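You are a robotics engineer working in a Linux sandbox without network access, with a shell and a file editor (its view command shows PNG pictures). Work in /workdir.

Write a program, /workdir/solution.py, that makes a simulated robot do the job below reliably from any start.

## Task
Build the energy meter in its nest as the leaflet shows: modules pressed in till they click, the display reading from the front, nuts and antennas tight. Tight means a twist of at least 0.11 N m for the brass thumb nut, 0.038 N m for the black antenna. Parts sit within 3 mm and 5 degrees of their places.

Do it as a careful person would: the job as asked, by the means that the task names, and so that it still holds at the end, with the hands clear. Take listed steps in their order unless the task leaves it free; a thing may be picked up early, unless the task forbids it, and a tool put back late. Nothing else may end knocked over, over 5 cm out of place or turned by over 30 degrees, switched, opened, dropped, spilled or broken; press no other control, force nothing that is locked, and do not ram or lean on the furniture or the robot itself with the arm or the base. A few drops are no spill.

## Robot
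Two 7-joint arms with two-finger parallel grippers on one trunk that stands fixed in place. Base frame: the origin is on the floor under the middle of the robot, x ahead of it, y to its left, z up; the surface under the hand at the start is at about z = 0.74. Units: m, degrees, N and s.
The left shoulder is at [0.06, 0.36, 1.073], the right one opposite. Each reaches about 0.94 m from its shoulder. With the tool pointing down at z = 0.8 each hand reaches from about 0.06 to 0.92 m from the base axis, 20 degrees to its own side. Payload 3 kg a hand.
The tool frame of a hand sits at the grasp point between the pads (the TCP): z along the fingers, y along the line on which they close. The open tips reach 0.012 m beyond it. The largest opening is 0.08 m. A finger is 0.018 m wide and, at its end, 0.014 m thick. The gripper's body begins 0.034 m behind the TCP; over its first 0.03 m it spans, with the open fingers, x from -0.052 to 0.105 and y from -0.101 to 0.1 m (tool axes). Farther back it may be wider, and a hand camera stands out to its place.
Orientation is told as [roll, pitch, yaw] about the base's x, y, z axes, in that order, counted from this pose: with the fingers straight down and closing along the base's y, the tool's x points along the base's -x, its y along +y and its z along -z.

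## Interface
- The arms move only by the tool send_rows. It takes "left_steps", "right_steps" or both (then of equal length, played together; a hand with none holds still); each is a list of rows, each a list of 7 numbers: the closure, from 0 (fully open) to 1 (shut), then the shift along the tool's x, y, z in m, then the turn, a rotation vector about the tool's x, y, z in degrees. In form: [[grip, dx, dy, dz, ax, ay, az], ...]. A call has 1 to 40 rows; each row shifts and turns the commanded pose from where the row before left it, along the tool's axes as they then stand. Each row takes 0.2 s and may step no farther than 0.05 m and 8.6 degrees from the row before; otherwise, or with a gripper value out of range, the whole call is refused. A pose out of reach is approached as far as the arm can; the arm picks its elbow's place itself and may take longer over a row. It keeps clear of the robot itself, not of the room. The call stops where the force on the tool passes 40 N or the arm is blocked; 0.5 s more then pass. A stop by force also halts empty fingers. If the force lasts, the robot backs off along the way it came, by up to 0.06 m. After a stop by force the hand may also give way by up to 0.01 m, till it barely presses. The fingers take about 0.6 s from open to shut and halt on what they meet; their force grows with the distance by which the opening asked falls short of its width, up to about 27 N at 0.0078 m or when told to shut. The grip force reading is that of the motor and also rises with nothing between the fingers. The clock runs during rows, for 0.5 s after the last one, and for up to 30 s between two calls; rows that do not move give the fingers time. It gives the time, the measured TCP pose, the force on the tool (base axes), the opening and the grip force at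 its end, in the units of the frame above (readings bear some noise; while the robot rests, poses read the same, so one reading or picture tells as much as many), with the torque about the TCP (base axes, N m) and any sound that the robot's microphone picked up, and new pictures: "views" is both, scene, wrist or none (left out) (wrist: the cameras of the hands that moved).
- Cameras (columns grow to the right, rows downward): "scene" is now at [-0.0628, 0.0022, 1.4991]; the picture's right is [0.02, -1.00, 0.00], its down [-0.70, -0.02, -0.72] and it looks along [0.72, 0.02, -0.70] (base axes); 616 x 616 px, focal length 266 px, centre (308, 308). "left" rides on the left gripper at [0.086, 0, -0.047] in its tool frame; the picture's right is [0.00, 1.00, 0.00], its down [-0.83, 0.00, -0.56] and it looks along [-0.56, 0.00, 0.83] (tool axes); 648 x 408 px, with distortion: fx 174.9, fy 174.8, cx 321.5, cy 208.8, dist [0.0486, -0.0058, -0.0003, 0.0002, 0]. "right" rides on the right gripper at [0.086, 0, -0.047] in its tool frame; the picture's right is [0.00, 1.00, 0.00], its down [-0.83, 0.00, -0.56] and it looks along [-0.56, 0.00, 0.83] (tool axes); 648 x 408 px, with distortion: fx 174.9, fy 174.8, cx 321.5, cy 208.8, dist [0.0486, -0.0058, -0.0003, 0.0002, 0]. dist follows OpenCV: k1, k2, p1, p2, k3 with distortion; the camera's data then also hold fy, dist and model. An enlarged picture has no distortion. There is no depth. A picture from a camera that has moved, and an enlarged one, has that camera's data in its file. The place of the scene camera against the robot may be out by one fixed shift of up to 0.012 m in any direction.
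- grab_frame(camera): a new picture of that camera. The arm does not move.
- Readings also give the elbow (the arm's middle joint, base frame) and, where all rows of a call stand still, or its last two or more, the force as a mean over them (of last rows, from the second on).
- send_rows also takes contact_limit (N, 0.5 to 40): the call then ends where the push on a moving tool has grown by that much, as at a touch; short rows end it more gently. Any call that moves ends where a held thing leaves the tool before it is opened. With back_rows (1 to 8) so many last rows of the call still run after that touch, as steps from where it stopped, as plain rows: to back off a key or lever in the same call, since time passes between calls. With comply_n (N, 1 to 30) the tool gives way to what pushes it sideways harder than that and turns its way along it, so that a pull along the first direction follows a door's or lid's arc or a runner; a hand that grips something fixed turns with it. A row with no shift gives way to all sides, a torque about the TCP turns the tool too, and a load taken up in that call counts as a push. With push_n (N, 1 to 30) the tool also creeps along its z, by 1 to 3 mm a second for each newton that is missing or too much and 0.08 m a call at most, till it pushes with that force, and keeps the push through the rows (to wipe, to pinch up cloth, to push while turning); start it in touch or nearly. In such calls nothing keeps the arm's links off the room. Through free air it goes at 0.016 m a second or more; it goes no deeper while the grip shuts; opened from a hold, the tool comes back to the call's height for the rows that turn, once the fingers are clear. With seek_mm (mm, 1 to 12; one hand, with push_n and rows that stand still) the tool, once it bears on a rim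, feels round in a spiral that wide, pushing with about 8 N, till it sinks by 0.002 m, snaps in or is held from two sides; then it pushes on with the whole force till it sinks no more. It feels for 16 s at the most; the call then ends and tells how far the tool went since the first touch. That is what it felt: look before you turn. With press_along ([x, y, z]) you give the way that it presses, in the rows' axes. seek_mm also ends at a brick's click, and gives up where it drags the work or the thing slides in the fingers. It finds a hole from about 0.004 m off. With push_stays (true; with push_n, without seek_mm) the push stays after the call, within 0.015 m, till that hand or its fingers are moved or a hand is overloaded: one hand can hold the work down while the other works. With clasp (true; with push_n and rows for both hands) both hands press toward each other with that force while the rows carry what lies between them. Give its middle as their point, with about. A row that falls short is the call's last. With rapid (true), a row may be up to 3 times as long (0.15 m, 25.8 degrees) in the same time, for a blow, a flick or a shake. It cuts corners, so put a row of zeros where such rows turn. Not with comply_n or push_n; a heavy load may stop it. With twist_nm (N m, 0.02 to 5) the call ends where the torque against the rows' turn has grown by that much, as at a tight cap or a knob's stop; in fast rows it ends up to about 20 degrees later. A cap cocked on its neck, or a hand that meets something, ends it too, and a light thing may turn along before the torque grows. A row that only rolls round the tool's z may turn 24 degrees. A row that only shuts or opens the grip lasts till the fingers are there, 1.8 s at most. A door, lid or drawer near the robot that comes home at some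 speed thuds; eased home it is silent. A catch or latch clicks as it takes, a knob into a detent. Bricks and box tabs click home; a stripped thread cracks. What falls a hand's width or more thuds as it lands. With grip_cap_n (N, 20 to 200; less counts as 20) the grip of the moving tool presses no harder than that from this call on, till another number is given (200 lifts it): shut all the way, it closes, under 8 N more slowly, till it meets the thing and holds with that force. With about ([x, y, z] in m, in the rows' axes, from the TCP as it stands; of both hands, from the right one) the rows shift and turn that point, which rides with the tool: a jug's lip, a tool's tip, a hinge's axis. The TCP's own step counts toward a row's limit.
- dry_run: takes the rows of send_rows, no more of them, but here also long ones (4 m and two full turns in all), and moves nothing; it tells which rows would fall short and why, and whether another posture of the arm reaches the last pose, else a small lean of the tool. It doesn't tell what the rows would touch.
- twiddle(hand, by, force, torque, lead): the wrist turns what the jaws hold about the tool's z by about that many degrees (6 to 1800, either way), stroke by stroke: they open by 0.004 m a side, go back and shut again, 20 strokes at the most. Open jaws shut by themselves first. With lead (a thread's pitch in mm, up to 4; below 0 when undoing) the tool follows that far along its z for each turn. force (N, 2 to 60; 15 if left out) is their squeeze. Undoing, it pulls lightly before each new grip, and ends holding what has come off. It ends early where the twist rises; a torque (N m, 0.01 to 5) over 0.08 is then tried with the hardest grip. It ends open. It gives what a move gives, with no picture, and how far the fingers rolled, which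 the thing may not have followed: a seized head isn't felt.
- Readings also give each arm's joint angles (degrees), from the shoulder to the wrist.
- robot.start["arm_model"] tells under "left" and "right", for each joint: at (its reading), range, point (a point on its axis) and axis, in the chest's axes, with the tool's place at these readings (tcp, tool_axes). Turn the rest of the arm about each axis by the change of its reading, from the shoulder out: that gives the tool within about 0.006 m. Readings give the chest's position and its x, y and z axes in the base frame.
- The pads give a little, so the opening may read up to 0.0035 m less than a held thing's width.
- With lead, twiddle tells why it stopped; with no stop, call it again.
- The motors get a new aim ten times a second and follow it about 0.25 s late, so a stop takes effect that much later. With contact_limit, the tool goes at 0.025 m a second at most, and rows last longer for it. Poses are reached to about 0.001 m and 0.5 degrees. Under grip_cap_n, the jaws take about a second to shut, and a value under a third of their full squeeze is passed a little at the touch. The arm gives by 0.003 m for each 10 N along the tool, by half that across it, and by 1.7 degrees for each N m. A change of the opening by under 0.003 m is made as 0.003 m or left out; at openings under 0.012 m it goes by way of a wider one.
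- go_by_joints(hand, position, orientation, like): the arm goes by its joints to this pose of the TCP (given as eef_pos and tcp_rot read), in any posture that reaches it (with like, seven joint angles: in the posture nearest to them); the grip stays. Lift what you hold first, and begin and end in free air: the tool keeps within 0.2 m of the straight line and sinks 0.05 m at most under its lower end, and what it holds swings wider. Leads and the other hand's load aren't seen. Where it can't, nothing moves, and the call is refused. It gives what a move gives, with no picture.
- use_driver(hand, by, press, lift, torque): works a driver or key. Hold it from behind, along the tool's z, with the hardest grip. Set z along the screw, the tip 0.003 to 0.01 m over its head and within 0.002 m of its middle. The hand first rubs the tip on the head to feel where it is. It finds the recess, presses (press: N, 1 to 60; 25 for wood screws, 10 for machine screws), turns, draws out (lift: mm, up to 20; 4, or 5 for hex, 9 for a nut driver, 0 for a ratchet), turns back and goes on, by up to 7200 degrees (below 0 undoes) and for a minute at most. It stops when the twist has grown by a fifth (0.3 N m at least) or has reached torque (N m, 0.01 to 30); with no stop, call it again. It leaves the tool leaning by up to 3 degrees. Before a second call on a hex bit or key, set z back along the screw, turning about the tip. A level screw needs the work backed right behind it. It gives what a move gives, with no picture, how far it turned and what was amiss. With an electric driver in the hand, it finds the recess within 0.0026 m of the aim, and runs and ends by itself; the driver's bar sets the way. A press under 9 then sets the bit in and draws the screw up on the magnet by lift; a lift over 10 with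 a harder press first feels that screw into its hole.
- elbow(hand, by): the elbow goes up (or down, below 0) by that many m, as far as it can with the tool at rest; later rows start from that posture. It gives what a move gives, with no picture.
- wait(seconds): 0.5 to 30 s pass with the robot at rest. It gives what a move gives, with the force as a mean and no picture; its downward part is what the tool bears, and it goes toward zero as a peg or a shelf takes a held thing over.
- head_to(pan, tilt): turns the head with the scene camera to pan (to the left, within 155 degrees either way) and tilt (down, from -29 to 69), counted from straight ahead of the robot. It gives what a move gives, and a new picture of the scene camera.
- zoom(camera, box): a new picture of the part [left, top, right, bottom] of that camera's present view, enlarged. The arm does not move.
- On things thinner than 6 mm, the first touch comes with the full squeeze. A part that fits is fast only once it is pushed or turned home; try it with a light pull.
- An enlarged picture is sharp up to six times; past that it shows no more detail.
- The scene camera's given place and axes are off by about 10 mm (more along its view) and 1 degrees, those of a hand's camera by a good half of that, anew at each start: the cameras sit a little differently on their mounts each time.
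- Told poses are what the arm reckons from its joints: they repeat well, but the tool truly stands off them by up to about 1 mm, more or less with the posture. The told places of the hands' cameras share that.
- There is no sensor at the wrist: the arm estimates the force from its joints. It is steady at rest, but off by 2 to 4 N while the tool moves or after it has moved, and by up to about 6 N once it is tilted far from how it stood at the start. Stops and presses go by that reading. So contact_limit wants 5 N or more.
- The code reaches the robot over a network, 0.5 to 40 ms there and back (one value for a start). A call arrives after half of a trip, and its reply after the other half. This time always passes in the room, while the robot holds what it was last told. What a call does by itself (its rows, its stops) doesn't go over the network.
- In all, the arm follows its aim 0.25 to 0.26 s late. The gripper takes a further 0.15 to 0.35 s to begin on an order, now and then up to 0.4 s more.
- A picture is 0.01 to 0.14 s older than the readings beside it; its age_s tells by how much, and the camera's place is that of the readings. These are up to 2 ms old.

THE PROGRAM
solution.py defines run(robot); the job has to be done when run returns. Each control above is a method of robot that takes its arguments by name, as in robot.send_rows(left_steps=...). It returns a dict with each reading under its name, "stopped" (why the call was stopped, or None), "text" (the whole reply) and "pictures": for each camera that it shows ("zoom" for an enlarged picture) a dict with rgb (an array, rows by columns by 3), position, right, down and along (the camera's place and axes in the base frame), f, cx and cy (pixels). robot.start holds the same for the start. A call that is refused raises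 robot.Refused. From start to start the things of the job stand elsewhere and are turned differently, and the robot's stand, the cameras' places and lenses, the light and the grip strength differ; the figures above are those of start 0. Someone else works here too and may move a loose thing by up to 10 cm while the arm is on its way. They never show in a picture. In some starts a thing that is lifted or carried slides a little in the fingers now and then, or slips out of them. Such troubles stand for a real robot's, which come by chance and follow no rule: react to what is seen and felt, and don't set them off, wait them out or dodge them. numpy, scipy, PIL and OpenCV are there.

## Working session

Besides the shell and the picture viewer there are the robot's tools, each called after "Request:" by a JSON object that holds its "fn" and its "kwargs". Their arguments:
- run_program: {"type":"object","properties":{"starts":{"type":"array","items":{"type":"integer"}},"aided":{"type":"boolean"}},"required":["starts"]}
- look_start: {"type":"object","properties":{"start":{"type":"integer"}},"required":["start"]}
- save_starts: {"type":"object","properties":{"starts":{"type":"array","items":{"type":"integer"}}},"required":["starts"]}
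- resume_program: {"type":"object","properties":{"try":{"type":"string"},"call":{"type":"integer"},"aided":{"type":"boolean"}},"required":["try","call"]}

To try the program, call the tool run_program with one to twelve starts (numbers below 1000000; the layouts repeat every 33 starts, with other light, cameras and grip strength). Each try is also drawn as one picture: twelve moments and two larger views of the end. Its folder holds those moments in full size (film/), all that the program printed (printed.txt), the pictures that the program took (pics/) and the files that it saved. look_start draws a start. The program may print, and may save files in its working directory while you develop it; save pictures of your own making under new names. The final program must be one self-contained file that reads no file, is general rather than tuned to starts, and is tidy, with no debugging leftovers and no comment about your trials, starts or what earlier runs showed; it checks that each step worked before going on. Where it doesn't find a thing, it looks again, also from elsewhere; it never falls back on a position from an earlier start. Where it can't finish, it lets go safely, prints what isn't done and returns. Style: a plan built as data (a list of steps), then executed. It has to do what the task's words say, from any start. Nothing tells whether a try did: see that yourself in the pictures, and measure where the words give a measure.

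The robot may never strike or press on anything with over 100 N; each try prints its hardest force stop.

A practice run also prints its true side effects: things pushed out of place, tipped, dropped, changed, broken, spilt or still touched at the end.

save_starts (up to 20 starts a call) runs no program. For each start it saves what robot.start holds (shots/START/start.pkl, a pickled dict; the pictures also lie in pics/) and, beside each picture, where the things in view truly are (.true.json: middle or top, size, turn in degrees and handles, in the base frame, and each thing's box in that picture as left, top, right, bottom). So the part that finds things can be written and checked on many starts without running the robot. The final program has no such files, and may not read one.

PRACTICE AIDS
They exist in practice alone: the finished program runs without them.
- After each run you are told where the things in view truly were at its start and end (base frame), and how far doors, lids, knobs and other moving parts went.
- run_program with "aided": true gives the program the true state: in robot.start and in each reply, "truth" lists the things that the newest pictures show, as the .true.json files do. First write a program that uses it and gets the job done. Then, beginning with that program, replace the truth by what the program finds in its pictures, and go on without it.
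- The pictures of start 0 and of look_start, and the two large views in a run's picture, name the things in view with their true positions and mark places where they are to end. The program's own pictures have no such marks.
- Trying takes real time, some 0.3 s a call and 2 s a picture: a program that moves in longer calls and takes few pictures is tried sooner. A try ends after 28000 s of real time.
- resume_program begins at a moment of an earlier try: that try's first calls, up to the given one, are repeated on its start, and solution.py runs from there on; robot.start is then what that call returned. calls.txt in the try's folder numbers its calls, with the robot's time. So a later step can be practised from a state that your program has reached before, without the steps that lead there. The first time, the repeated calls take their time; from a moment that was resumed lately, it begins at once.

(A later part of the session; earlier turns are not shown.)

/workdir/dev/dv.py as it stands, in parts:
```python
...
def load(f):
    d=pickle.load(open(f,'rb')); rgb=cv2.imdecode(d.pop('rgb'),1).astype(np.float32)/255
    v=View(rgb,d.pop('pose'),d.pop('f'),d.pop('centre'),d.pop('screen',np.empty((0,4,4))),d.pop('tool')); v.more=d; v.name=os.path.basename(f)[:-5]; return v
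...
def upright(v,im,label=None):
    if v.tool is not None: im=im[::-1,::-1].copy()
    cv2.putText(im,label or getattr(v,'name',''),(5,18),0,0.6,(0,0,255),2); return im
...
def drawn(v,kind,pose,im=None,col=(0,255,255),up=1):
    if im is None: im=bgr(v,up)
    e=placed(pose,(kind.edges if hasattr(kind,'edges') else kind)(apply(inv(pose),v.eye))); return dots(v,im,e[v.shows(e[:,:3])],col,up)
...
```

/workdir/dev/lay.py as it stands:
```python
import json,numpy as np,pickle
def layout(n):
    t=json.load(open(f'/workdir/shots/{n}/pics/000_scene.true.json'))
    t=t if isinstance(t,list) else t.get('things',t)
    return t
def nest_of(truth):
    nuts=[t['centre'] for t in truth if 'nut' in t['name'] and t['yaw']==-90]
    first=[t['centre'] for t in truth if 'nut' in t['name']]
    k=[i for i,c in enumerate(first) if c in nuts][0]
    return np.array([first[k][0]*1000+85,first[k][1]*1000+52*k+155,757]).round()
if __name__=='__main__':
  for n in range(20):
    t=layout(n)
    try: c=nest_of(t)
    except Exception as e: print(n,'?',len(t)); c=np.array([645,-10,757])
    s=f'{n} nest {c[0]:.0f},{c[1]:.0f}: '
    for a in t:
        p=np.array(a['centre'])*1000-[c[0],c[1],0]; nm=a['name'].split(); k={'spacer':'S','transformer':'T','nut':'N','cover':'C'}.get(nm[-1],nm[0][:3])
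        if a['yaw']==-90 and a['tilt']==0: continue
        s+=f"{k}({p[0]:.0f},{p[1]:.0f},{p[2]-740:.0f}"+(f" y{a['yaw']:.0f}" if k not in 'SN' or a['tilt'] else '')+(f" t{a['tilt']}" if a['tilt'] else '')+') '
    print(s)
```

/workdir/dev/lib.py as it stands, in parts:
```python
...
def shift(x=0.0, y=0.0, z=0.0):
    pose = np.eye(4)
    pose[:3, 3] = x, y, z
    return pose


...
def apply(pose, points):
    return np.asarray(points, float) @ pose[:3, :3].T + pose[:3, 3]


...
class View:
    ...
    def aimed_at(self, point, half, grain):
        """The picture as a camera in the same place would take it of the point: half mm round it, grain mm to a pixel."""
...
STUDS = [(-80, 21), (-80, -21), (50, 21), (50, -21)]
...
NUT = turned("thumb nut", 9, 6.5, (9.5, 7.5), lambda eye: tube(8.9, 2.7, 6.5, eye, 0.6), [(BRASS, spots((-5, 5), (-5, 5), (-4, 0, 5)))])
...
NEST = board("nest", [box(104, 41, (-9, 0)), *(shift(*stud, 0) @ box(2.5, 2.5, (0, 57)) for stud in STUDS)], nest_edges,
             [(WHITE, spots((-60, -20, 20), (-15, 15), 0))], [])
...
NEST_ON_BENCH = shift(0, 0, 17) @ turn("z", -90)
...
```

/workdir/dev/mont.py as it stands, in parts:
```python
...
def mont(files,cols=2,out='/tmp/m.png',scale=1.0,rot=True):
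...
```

View /workdir/start0/pics/000_scene.png

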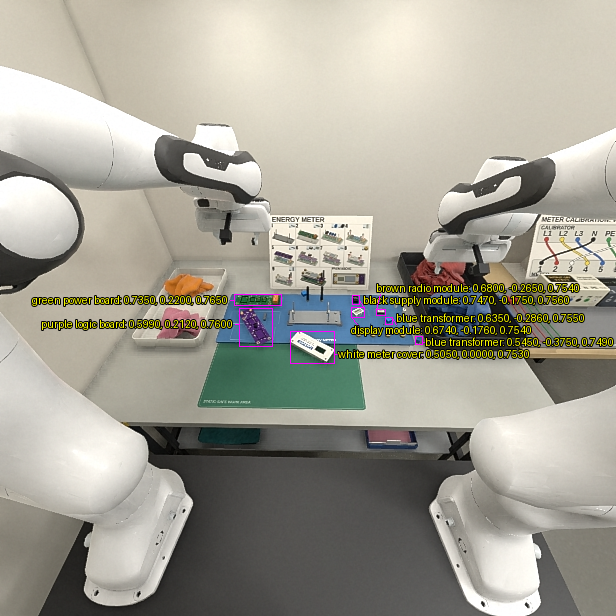

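```bash
cd /workdir/dev; ./p lay.py; ls ../runs/008_start0 ../runs/003_start0/pics ../runs/001_start0/pics ../pics | head -150; cat ../shots/0/pics/000_scene.true.json | python3 -c "
import json,sys
t=json.load(sys.stdin)
print(type(t))
for a in (t if isinstance(t,list) else t['things'])[:4]: print(a)"
```

```text
0 nest 645,-10: pur(-46,222,20 y33 t4) C(-140,10,13 y59 t3) S(-172,-201,12) S(190,-275,12) S(29,-342,20) S(69,-321,20) T(136,44,15 y16 t90) T(-100,-365,9 y-119 t180) T(-10,-276,15 y115 t90) dis(29,-166,14 y-54) 
1 nest 645,140: gre(-146,35,14 y-142 t4) pur(-76,252,19 y-27 t5) C(-199,-139,9 y99) S(155,-36,12) S(29,-310,20) S(-197,-250,12) S(-8,-197,20) T(126,-73,15 y-98 t90) T(109,-306,15 y-105 t90) T(210,-288,7 y61 t90) dis(33,-173,14 y81) N(-98,-192,14) 
2 nest 695,-10: pur(-91,255,14 y-32) C(-151,52,13 y46 t3) S(-266,-248,12) S(21,-291,20) S(-41,-166,20) S(167,-281,12) T(-45,-298,15 y-56 t90) T(-73,-365,7 y-49 t90) T(-11,-343,15 y-96 t90) bro(52,-247,14 y115) 
3 nest 645,90: gre(91,281,25 y-93) C(-130,117,13 y139 t4) S(190,-291,12) S(-249,-285,12) S(172,-334,12) S(5,-348,20) T(-51,-223,15 y104 t90) T(-11,-304,15 y-177 t90) T(137,-286,15 y10 t90) bro(46,-269,14 y162) 
4 nest 645,90: gre(-41,169,22 y-2 t11) pur(-62,248,20 y1 t11) C(-175,66,13 y-172 t4) S(-19,-340,20) S(161,-188,12) S(193,-254,12) S(171,-303,12) bla(81,-174,16 y176) T(89,-323,15 y-107 t90) T(-33,-179,15 y61 t90) T(232,-253,7 y-9 t90) 
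5 nest 645,40: C(-176,199,13 y38 t3) S(115,-84,20) S(92,-254,20) S(96,-211,20) S(5,-278,20) bla(103,-146,16 y9) T(152,-83,11 y0 t104) T(227,-269,7 y85 t90) T(155,-167,7 y172 t90) 
6 nest 695,40: gre(-122,266,16 y47) pur(90,241,23 y-115) C(-132,-17,13 y113 t3) S(-190,-163,12) S(-257,-312,12) S(151,-7,12) S(172,-303,12) T(102,-130,15 y166 t90) T(6,-231,15 y1 t90) T(132,-85,15 y17 t90) bro(48,-243,14 y-52) N(-65,-213,14) 
7 nest 645,140: gre(45,251,25 y94 t7) pur(-113,285,14 y-54) C(-198,10,9 y107) S(168,-361,12) S(-228,-245,12) S(-229,-163,12) S(136,-344,20) T(-109,-357,13 y-90 t110) T(113,-126,15 y-105 t90) T(205,-254,7 y60 t90) N(-71,-210,14) 
8 nest 645,40: pur(-3,290,21 y93 t7) S(47,-317,20) S(-14,-368,12) S(134,-311,20) S(124,-362,6 y179 t90) T(-48,-288,15 y126 t90) T(-195,-317,7 y75 t90) T(161,-127,9 y-31 t180) N(-77,-137,14) 
9 nest 645,40: gre(69,246,25 y54) pur(-107,260,14 y-84) C(-140,24,13 y83 t4) S(258,-230,12) S(118,-362,6 y-1 t90) S(222,-326,12) S(119,-274,20) T(216,-209,7 y-154 t90) T(-150,-284,7 y-32 t90) T(33,-294,15 y114 t90) N(-102,-148,14) 
10 nest 645,40: C(-155,25,13 y-57 t3) S(21,-338,20) S(-110,-342,20) S(-42,-330,20) S(-66,-360,12) T(259,-300,7 y45 t90) T(155,5,10 y35 t90) T(160,-47,9 y-4) dis(21,-190,14 y35) 
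11 nest 645,-10: gre(85,203,25 y82) pur(-168,32,6 y-87) C(-135,222,13 y-171 t4) S(132,-115,20) S(154,97,12) S(209,-253,12) S(116,-330,20) bla(107,-176,16 y104) T(-130,-162,11 y167 t95) T(113,-67,15 y-56 t90) T(38,-360,12 y-90 t106) 
12 nest 695,-10: pur(-154,270,11 y-111 t5) C(-133,116,13 y3 t4) S(-183,-323,12) S(98,-81,20) S(160,-137,12) S(87,-296,20) T(-7,-246,15 y-136 t90) T(243,-306,7 y-21 t90) T(135,-314,15 y7 t90) bro(47,-244,14 y16) 
13 nest 695,-60: gre(44,250,25 y-154) pur(-135,238,12 y94 t10) C(-158,15,13 y152 t4) S(20,-333,20) S(-263,-251,12) S(110,-362,6 y0 t90) S(126,-311,20) T(105,-83,15 y-77 t90) T(243,-217,7 y43 t90) T(153,-254,10 y-14 t62) bro(25,-246,14 y85) 
14 nest 695,90: gre(41,281,23 y-128 t6) pur(-128,-16,13 y95 t11) C(-260,99,9 y147) S(-163,-208,12) S(16,-310,20) S(-54,-368,12) S(88,-234,20) T(157,-56,7 y-59 t90) T(118,-201,15 y153 t90) T(104,-122,15 y93 t90) dis(17,-170,14 y-2) bro(21,-251,14 y85) 
15 nest 695,-10: pur(-47,259,21 y19 t5) C(-197,60,9 y97) S(118,-334,20) S(125,-61,20) S(-205,-318,12) S(49,-362,12) T(38,-312,15 y28 t90) T(-201,-203,7 y150 t90) T(176,-269,7 y-28 t90) dis(18,-166,14 y75) 
16 nest 645,40: pur(-151,51,12 y0 t4) C(-218,218,9 y65) S(180,-272,12) S(72,-252,20) S(153,-112,6 y88 t90) S(129,-340,20) T(-7,-365,7 y-171 t90) T(-202,-169,7 y173 t90) T(53,-327,15 y-169 t90) dis(18,-173,14 y112) N(-103,-200,14) 
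17 nest 645,40: C(-152,273,13 y1 t4) S(20,-322,20) S(154,-110,6 y-97 t90) S(-275,-243,12) S(-247,-184,12) T(247,-242,7 y-142 t90) T(-11,-171,15 y136 t90) T(129,-268,15 y175 t90) N(-73,-270,14) 
18 nest 695,90: gre(93,246,25 y-92) C(-137,193,13 y179 t4) S(110,70,20) S(200,-308,12) S(-5,-230,20) S(210,-245,12) T(156,-227,9 y-1) T(-28,-337,15 y-171 t90) T(-156,-182,7 y39 t90) N(-69,-271,14) 
19 nest 645,-10: C(-103,255,17 y-104) S(115,-130,20) S(94,-240,20) S(219,-223,12) S(128,-213,20) T(-150,-180,7 y-148 t90) T(146,-296,13 y0 t78) T(-24,-369,7 y-168 t90) N(-71,-142,14) 
../pics:

../runs/001_start0/pics:
000_left.json
000_left.png
000_right.json
000_right.png
000_scene.json
000_scene.png
001_zoom.json
001_zoom.png
002_zoom.json
002_zoom.png
003_zoom.json
003_zoom.png
004_zoom.json
004_zoom.png
005_zoom.json
005_zoom.png
006_zoom.json
006_zoom.png
007_zoom.json
007_zoom.png

../runs/003_start0/pics:
000_left.json
000_left.png
000_right.json
000_right.png
000_scene.json
000_scene.png
003_left.json
003_left.png
004_zoom.json
004_zoom.png

../runs/008_start0:
antenna_left.view
calls.pkl
calls.txt
cover_2_0.view
film
film.png
log.txt
logic_1_0.view
nest.pkl
nest_left-90.view
nest_left0.view
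nest_right0.view
nest_right90.view
pics
power_0_0.view
printed.txt
scene0.view
scene1.view
scene2.view
scene3.view
scene4.view
scene_all.view
solution.py
spacer_4_0.view
transformer_8_0.view
truth.pkl
<class 'dict'>
{'name': 'green power board', 'centre': [0.735, 0.22, 0.765], 'size': [0.18, 0.056, 0.017], 'yaw': -90.0, 'tilt': 0, 'foot_top_z': [0.757, 0.774], 'box': [234, 294, 281, 305]}
{'name': 'purple logic board', 'centre': [0.599, 0.212, 0.76], 'size': [0.18, 0.056, 0.013], 'yaw': 33.0, 'tilt': 4, 'foot_top_z': [0.748, 0.772], 'box': [239, 308, 272, 346]}
{'name': 'white meter cover', 'centre': [0.505, 0.0, 0.753], 'size': [0.146, 0.056, 0.018], 'yaw': 59.0, 'tilt': 3, 'foot_top_z': [0.74, 0.767], 'box': [290, 331, 334, 363]}
{'name': 'cream spacer', 'centre': [0.473, -0.211, 0.752], 'size': [0.012, 0.012, 0.024], 'yaw': -94.0, 'tilt': 0, 'foot_top_z': [0.74, 0.764]}
```

```bash
cd /workdir/dev; time ./p t_survey.py
```

```text
427 0.0809319019317627
power board 5.7s
   0.47 [734.5 222.3 755.3] yaw -89.4 tilt 4.1
logic board 4.4s
   0.49 [600.4 213.4 749.6] yaw 33.7 tilt 6.0
cover 7.8s
   0.75 [502.1  -1.3 760.4] yaw 59.9 tilt 4.2
   0.23 [219.9 -75.8 758. ] yaw -103.4 tilt 0.0
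   0.23 [792.1 -58.  758. ] yaw -91.4 tilt 0.0
transformer 2.4s
   0.87 [ 541.7 -374.1  749.5] yaw 58.3 tilt 0.0
   0.80 [ 631.2 -285.5  755. ] yaw 116.7 tilt 90.0
   0.65 [782.   35.7 750. ] yaw 33.3 tilt 90.0
   0.64 [772.9  35.3 758. ] yaw 33.3 tilt 90.0
thumb nut 0.8s
   0.69 [ 556.7 -320.4  754.5] yaw 0.0 tilt 0.0
   0.68 [ 557.4 -268.9  754.5] yaw 0.0 tilt 0.0
   0.63 [ 557.3 -164.7  754.5] yaw 0.0 tilt 0.0
   0.62 [ 557.4 -216.5  754.5] yaw 0.0 tilt 0.0
antenna 3.2s
   0.86 [740.7  18.1 786. ] yaw 0.0 tilt 0.0
   0.82 [741.2 -37.6 786. ] yaw 0.0 tilt 0.0
   0.57 [733.6 -37.  786. ] yaw 0.0 tilt 0.0
   0.29 [ 517.5 -120.5  745.9] yaw 89.5 tilt 90.0
supply module 6.3s
   0.88 [ 744.5 -175.2  756. ] yaw 89.5 tilt 0.0
   0.29 [ 306.3 -381.7  748. ] yaw 77.6 tilt 0.0
   0.19 [606.5 220.7 756. ] yaw 125.3 tilt 0.0
display 14.2s
   0.83 [ 671.2 -176.3  754.5] yaw 125.3 tilt 0.0
   0.58 [636.9 -83.9 761. ] yaw 89.5 tilt 90.0
   0.56 [637.6  77.6 761. ] yaw 0.0 tilt 90.0
radio module 4.8s
   0.73 [ 676.1 -264.5  754.2] yaw 85.5 tilt 0.0
   0.40 [839.  188.8 751. ] yaw 6.6 tilt 90.0
   0.34 [ 494.8 -168.   751. ] yaw 85.5 tilt 90.0
spacer 4.5s
   0.85 [ 710.1 -330.5  760. ] yaw 0.0 tilt 0.0
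   0.81 [ 670.3 -351.5  760. ] yaw 0.0 tilt 0.0
   0.72 [ 830.6 -284.8  752. ] yaw 0.0 tilt 0.0
   0.69 [ 470.9 -211.   752. ] yaw 0.0 tilt 0.0
   0.54 [ 495.8 -218.8  746. ] yaw 166.7 tilt 90.0
   0.48 [1017.6 -286.8  746. ] yaw -96.9 tilt 90.0
434 0.06546974182128906
power board 5.9s
   0.46 [740.3 272.7 749.6] yaw -87.4 tilt 4.1
logic board 4.4s
   0.42 [640.6 329.9 755.3] yaw 93.5 tilt 6.0
cover 8.1s
   0.73 [550.4  67.1 768.4] yaw -91.4 tilt 3.0
   0.36 [592.9 106.1 766. ] yaw 0.0 tilt 0.0
   0.35 [591.6 107.3 766. ] yaw 0.0 tilt 0.0
transformer 2.8s
   0.88 [ 446.8 -277.3  747. ] yaw 75.0 tilt 90.0
   0.78 [ 594.  -247.8  755. ] yaw 125.0 tilt 90.0
   0.65 [801.3 -86.5 749.5] yaw 150.0 tilt 0.0
   0.19 [517.6  19.9 755. ] yaw 91.7 tilt 90.0
thumb nut 0.9s
   0.71 [ 557.6 -271.1  754.5] yaw 0.0 tilt 0.0
   0.70 [ 557.6 -167.2  754.5] yaw 0.0 tilt 0.0
   0.69 [565.7 -96.9 754.5] yaw 0.0 tilt 0.0
   0.68 [ 558.  -219.   754.5] yaw 0.0 tilt 0.0
   0.16 [714.7 198.8 757. ] yaw 90.2 tilt 90.0
antenna 2.9s
   0.85 [740.7  11.9 786. ] yaw 0.0 tilt 0.0
   0.80 [740.7  67.6 786. ] yaw 0.0 tilt 0.0
   0.21 [ 756.8 -131.2  753.9] yaw 179.0 tilt 90.0
   0.21 [517.9 -46.  745.9] yaw 89.5 tilt 90.0
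supply module 7.2s
   0.73 [ 739.5 -124.2  756. ] yaw 89.5 tilt 0.0
   0.33 [ 279.3 -314.2  748. ] yaw 71.6 tilt 0.0
   0.24 [797.6  85.  751. ] yaw 0.0 tilt 90.0
display 14.1s
   0.83 [ 677.1 -144.8  754.5] yaw 89.5 tilt 0.0
   0.63 [793.8  97.8 753. ] yaw 89.5 tilt 90.0
   0.61 [796.2 -11.9 753. ] yaw 89.5 tilt 90.0
radio module 5.5s
   0.75 [ 676.5 -214.8  754.2] yaw 92.0 tilt 0.0
   0.46 [798.1   1.4 755. ] yaw 92.0 tilt 90.0
   0.45 [794.1  89.  755. ] yaw 0.0 tilt 90.0
spacer 4.5s
   0.84 [ 688.3 -276.1  760. ] yaw 0.0 tilt 0.0
   0.79 [ 783.8 -272.8  752. ] yaw 0.0 tilt 0.0
   0.79 [ 774.9 -269.7  760. ] yaw 0.0 tilt 0.0
   0.60 [ 764.6 -320.9  746. ] yaw -96.9 tilt 90.0
   0.58 [792.2  -4.4 746. ] yaw 87.7 tilt 90.0
   0.57 [ 656.  -339.7  746. ] yaw 157.9 tilt 90.0
real	1m51.403s
user	1m51.142s
sys	0m0.226s
```

```bash
cd /workdir/dev; cp /tmp/m.png /tmp/survey.png; python3 mont.py 4 0.6 ../runs/001_start0/pics/00*_zoom.png; cat mont.py
```

```text
import sys,cv2,numpy as np
def mont(files,cols=2,out='/tmp/m.png',scale=1.0,rot=True):
    ims=[]
    for f in files:
        im=cv2.imread(f) if isinstance(f,str) else f
        if rot: im=im[::-1,::-1].copy()
        if scale!=1: im=cv2.resize(im,None,fx=scale,fy=scale,interpolation=cv2.INTER_AREA if scale<1 else cv2.INTER_CUBIC)
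        if isinstance(f,str): cv2.putText(im,f.split('/')[-1][:-4],(5,18),0,0.6,(0,0,255),2)
        ims.append(im)
    H=max(i.shape[0] for i in ims);W=max(i.shape[1] for i in ims)
    ims=[cv2.copyMakeBorder(i,0,H-i.shape[0]+2,0,W-i.shape[1]+2,0) for i in ims]
    while len(ims)%cols: ims.append(np.zeros_like(ims[0]))
    cv2.imwrite(out,np.vstack([np.hstack(ims[i:i+cols]) for i in range(0,len(ims),cols)]))
if __name__=='__main__':
    mont(sys.argv[3:],int(sys.argv[1]),scale=float(sys.argv[2]))
```

View /tmp/survey.png

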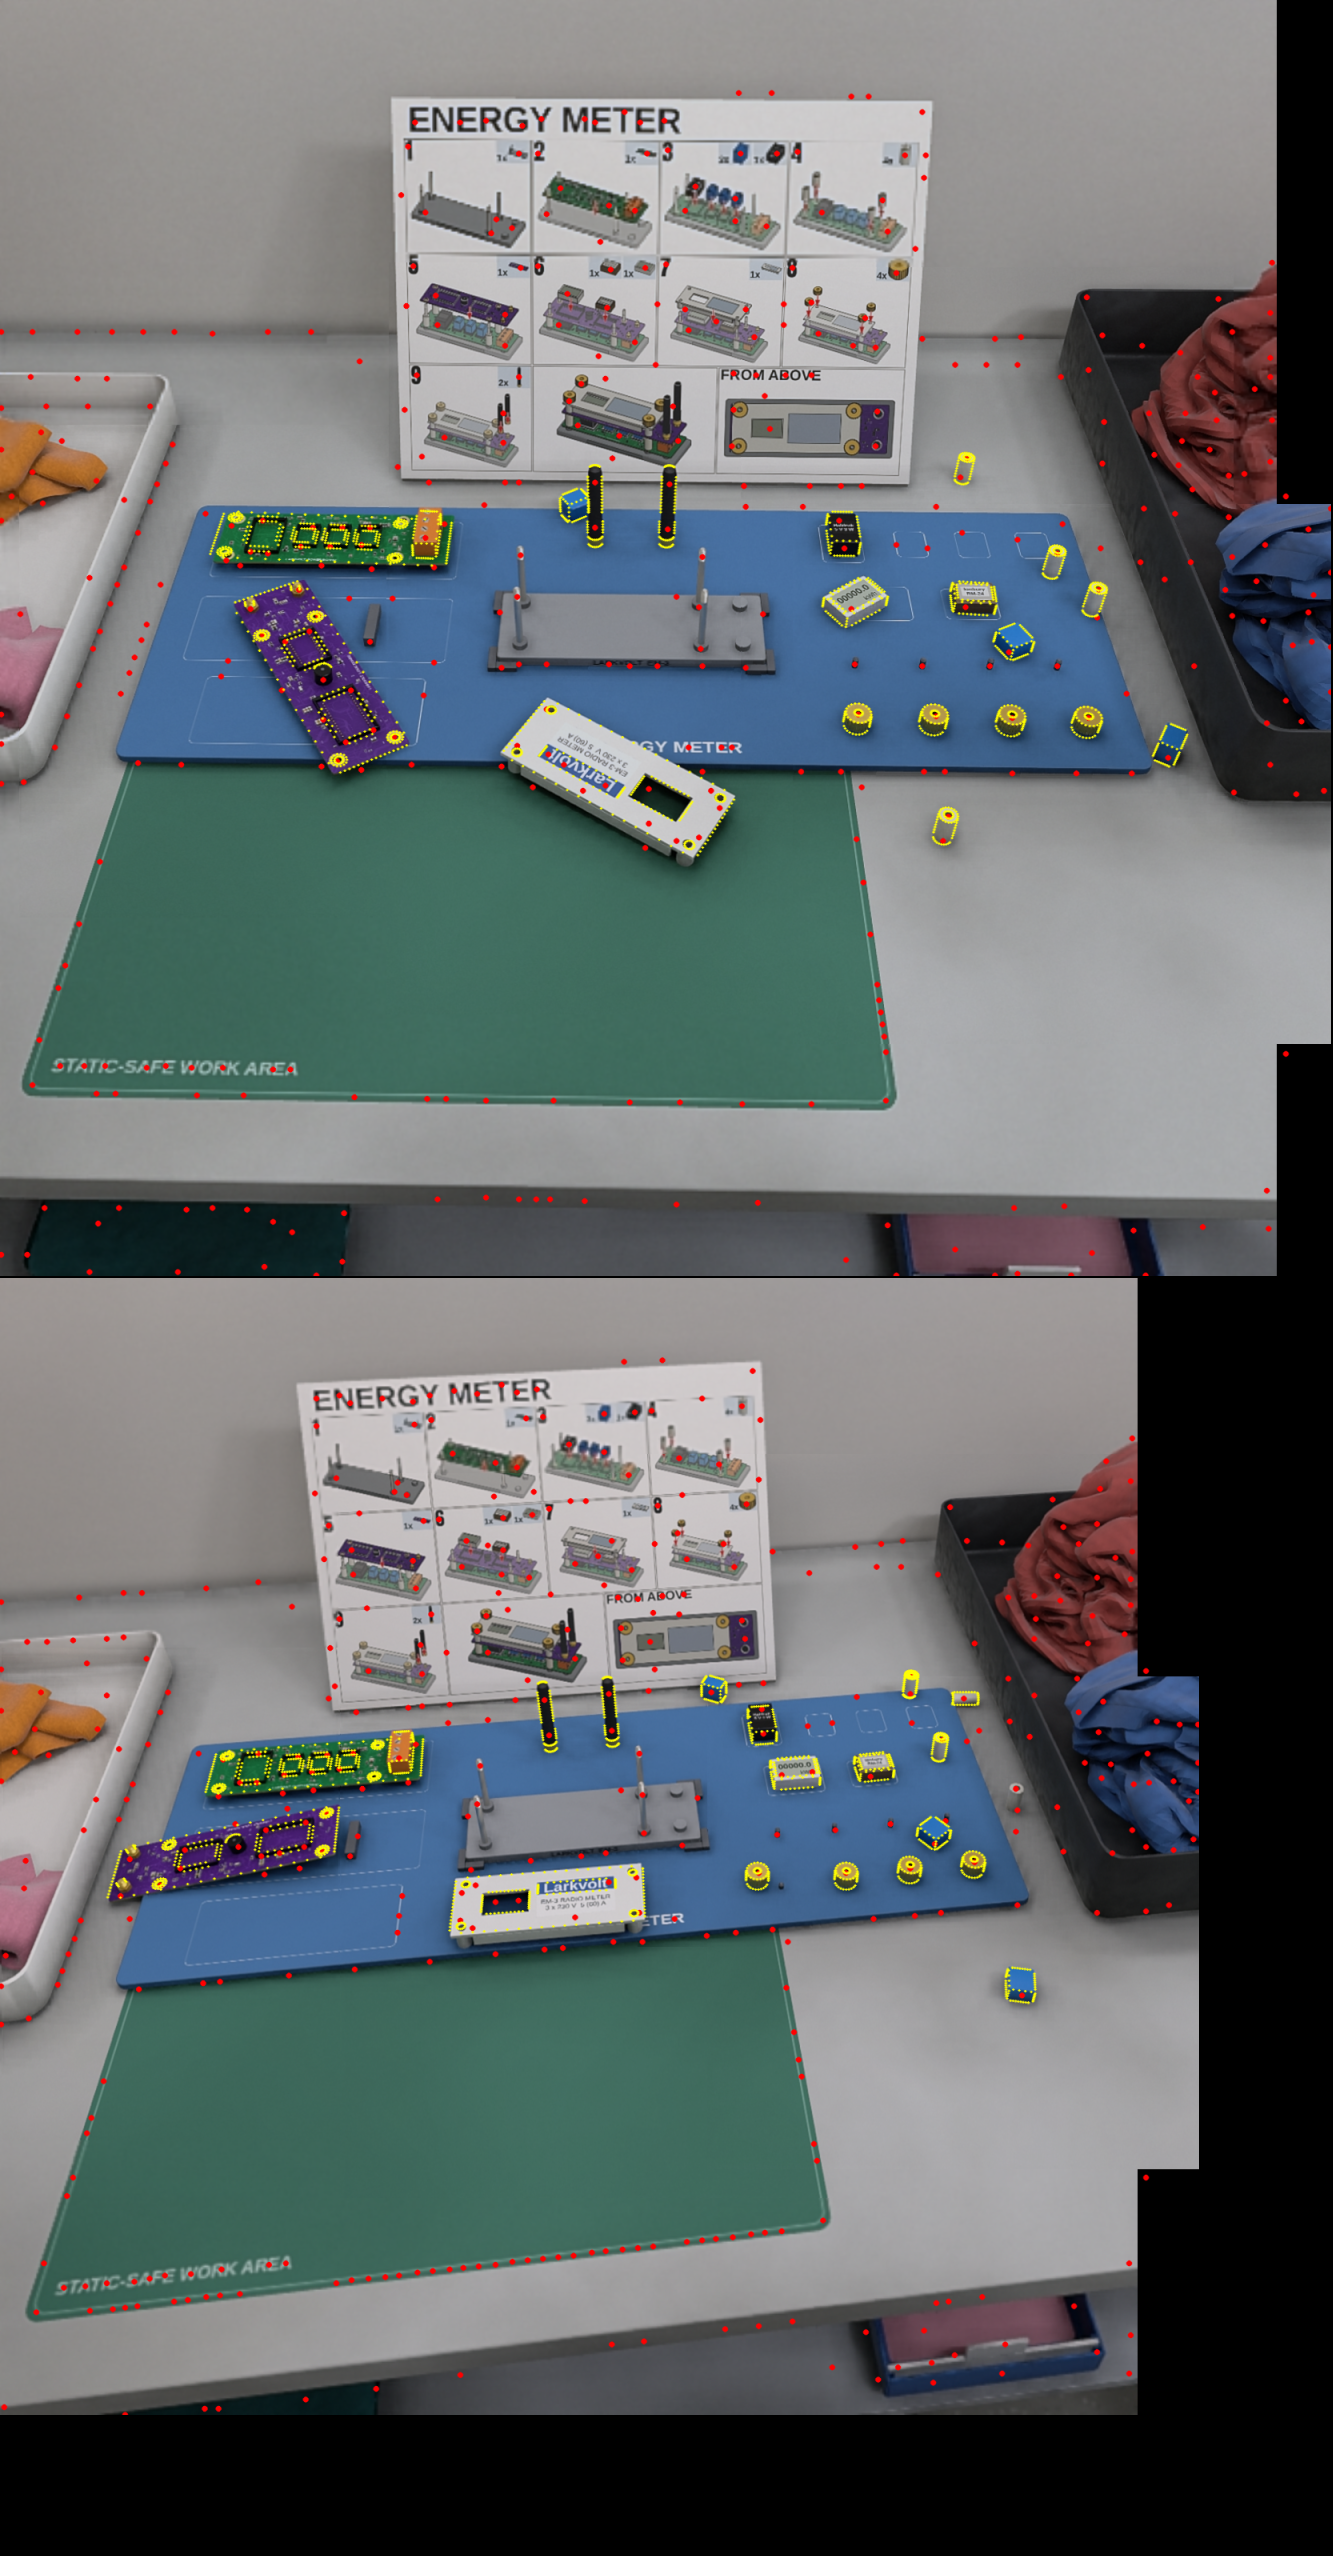

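View /workdir/runs/001_start0/pics/001_zoom.png

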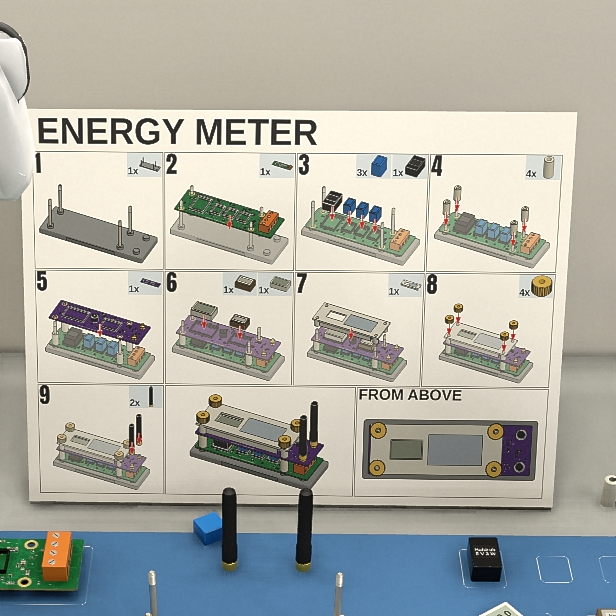

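```bash
cd /workdir/dev; ls ../runs/008_start8/*.view | xargs -n1 basename | tr '\n' ' '; ./p t_close.py | cut -c1-150
```

```text
antenna_left.view antenna_right.view bin0.view bin1.view bin2.view cover_2_0.view display_11_0.view logic_1_0.view nest_left-90.view nest_left0.view nest_right0.view nest_right90.view nut_13_0.view nut_15_0.view power_0_0.view radio_12_0.view scene0.view scene1.view scene2.view scene3.view scene4.view scene_all.view spacer_3_0.view spacer_4_0.view spacer_5_0.view spacer_6_0.view supply_7_0.view transformer_10_0.view transformer_8_0.view transformer_8_2.view transformer_8_3.view nest_left-90 [644.2 -11.  756.2] yaw -90.0 tilt 0.0 0.9375
nest_left0 [645.  -10.8 756.1] yaw -90.0 tilt 0.0 0.9294117647058824
nest_right90 [644.9  -9.5 757.2] yaw -89.9 tilt 0.0 0.7784090909090909
nest_right0 [644.5  -9.4 756.9] yaw -89.9 tilt 0.0 0.884393063583815
cover_2_0 [504.   -1.4 761.7] yaw 59.1 tilt 3.9 0.64 | [505.   0. 753.] 59.0 3 0.2s
logic_1_0 [599.4 211.3 754.9] yaw 32.5 tilt 4.3 0.31 | [599. 212. 760.] 33.0 4 0.4s
power_0_0 [735.2 219.2 758.4] yaw -90.1 tilt 0.2 0.31 | [735. 220. 765.] -90.0 0 0.5s
spacer_4_0 [ 834.7 -284.8  752.3] yaw 0.0 tilt 0.1 0.52 | [ 835. -285.  752.] 55.0 0 0.2s
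transformer_8_0 [780.9  33.  754.3] yaw 19.7 tilt 87.2 0.70 | [781.  34. 755.] 16.0 90 0.4s
nest_left-90 [644.6  41.1 756.4] yaw -90.1 tilt 0.0 0.9204545454545454
nest_left0 [644.5  40.4 755.9] yaw -90.0 tilt 0.0 0.8636363636363636
nest_right90 [644.7  39.7 756.4] yaw -90.1 tilt 0.0 0.8920454545454546
nest_right0 [644.   39.8 755.7] yaw -89.9 tilt 0.0 0.8522727272727273
cover_2_0 [554.6  68.6 766. ] yaw -90.5 tilt 0.1 0.74 | [555.  68. 757.] -90.0 0 0.2s
display_11_0 [ 679.  -144.9  753.5] yaw 90.0 tilt 1.0 0.60 | [ 680. -145.  754.] -90.0 0 0.4s
logic_1_0 [641.3 329.4 756.7] yaw 93.4 tilt 6.7 0.35 | [642. 330. 761.] 93.0 7 0.4s
nut_13_0 [566.7 -96.9 754.3] yaw 0.0 tilt 0.1 0.67 | [568. -97. 754.] 128.0 0 0.2s
nut_15_0 [ 558.8 -218.8  754.5] yaw -0.0 tilt 0.0 0.68 | [ 560. -219.  754.] -90.0 0 0.2s
power_0_0 [734.2 270.5 758.4] yaw -90.1 tilt 0.1 0.30 | [735. 270. 765.] -90.0 0 0.6s
radio_12_0 [ 679.  -214.9  753.5] yaw 90.0 tilt 0.0 0.65 | [ 680. -215.  754.] -90.0 0 0.4s
spacer_3_0 [ 690.5 -277.   760. ] yaw -0.0 tilt 0.1 0.88 | [ 692. -277.  760.] -169.0 0 0.2s
spacer_4_0 [ 634.8 -322.3  746. ] yaw 86.0 tilt 90.0 0.33 | [ 631. -328.  752.] 49.0 0 0.2s
spacer_5_0 [ 778.4 -270.9  758.8] yaw 11.7 tilt 0.8 0.60 | [ 779. -271.  760.] 65.0 0 0.2s
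spacer_6_0 [ 767.4 -322.1  745.5] yaw -12.4 tilt 86.3 0.70 | [ 769. -322.  746.] 179.0 90 0.1s
supply_7_0 [ 746.9 -124.9  757.2] yaw 88.9 tilt 8.5 0.67 | [ 747. -125.  756.] -90.0 0 0.4s
transformer_10_0 [804.3 -87.7 749.3] yaw 146.4 tilt 0.1 0.52 | [806. -87. 749.] -31.0 180 0.4s
transformer_8_0 [ 597.3 -248.1  755. ] yaw 140.5 tilt 90.0 0.74 | [ 597. -248.  755.] 126.0 90 0.4s
transformer_8_2 [ 595.6 -246.8  754.9] yaw -121.1 tilt 90.0 0.82 | [ 597. -248.  755.] 126.0 90 0.4s
transformer_8_3 [ 595.7 -248.4  754.9] yaw -162.9 tilt 90.0 0.60 | [ 597. -248.  755.] 126.0 90 0.4s
```

View /tmp/m.png

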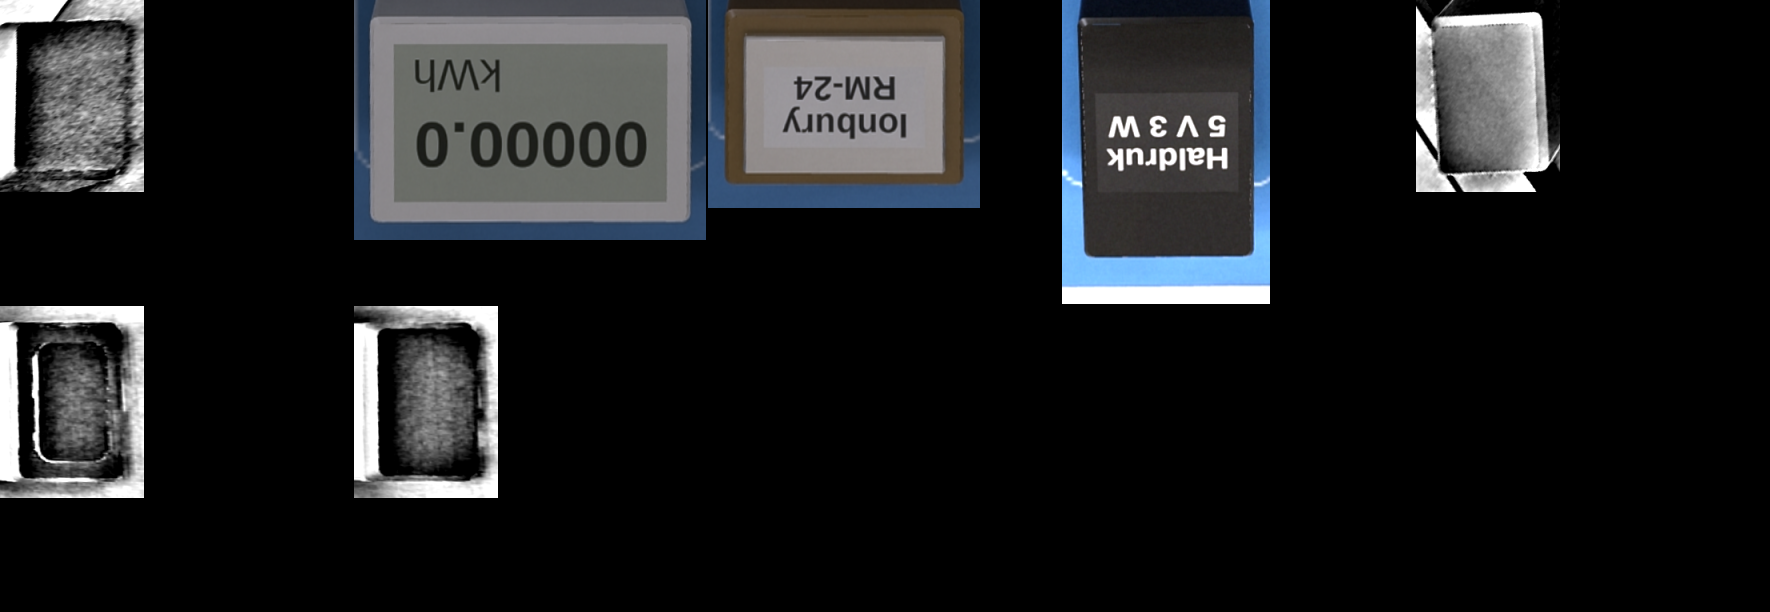

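```bash
cd /workdir/dev; cat > /tmp/a.py <<'E'
from dv import *
v=load('../runs/008_start8/nest_left-90.view'); B=shift(644.6,41.1,739.4)@NEST_ON_BENCH
ims=[]
for s in STUDS[:3:2]:
    p=v.aimed_at(apply(B,(*s,35)),32,0.12); ims.append(upright(v,drawn(p,NEST,B)))
v=load('../runs/008_start8/nut_13_0.view'); T=shift(566.7,-96.9,754.5); p=v.aimed_at(T[:3,3],16,0.06); ims.append(upright(v,drawn(p,NUT,T)))
mont(ims,3,rot=False)
E
./p /tmp/a.py; python3 - <<'E'
import pickle
f=open('/workdir/runs/008_start8/calls.pkl','rb')
for i in range(4):
    n,kw,r=pickle.load(f)
print(n,list(r.keys())); print(r['text'][:1500])
E
```

```text
wait ['stopped', 'text', 'clock', 'left_eef_pos', 'left_tcp_rot', 'left_contact_force', 'left_mean force', 'left_ft_torque', 'left_finger_gap', 'left_grasp_force', 'left_joint angles', 'left_elbow', 'right_eef_pos', 'right_tcp_rot', 'right_contact_force', 'right_mean force', 'right_ft_torque', 'right_finger_gap', 'right_grasp_force', 'right_joint angles', 'right_elbow', 'chest position', 'chest axes', 'head pan, tilt', 'truth', 'pictures']
clock: 4.3
left_eef_pos: [0.5198, 0.2002, 0.9998]
left_tcp_rot: [0.1, 29.9, 0.0]
left_contact_force: [1.3, 0.6, 1.2]
left_mean force: [1.24, 0.58, 1.2]
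left_ft_torque: [-0.12, -0.08, -0.12]
left_finger_gap: 0.0802
left_grasp_force: 0.0
left_joint angles: [18.5, 11.4, -2.7, 112.4, 8.2, 85.3, 12.9]
left_elbow: [0.197, 0.3177, 1.3669]
right_eef_pos: [0.5843, -0.3537, 1.0739]
right_tcp_rot: [0.0, 0.0, 0.0]
right_contact_force: [-1.0, 0.2, -0.3]
right_mean force: [-0.93, 0.24, -0.21]
right_ft_torque: [0.08, -0.1, 0.15]
right_finger_gap: 0.0802
right_grasp_force: 0.0
right_joint angles: [0.8, -4.0, -0.1, 122.9, 0.0, 61.1, 0.7]
right_elbow: [0.12, -0.3589, 1.3942]
chest position: [0.0, 0.0001, 1.0732]
chest axes: [[1.0, 0.0, 0.0], [0.0, 1.0, 0.0], [0.0, 0.0, 1.0]]
head pan, tilt: [-5.7, 39.6]
```

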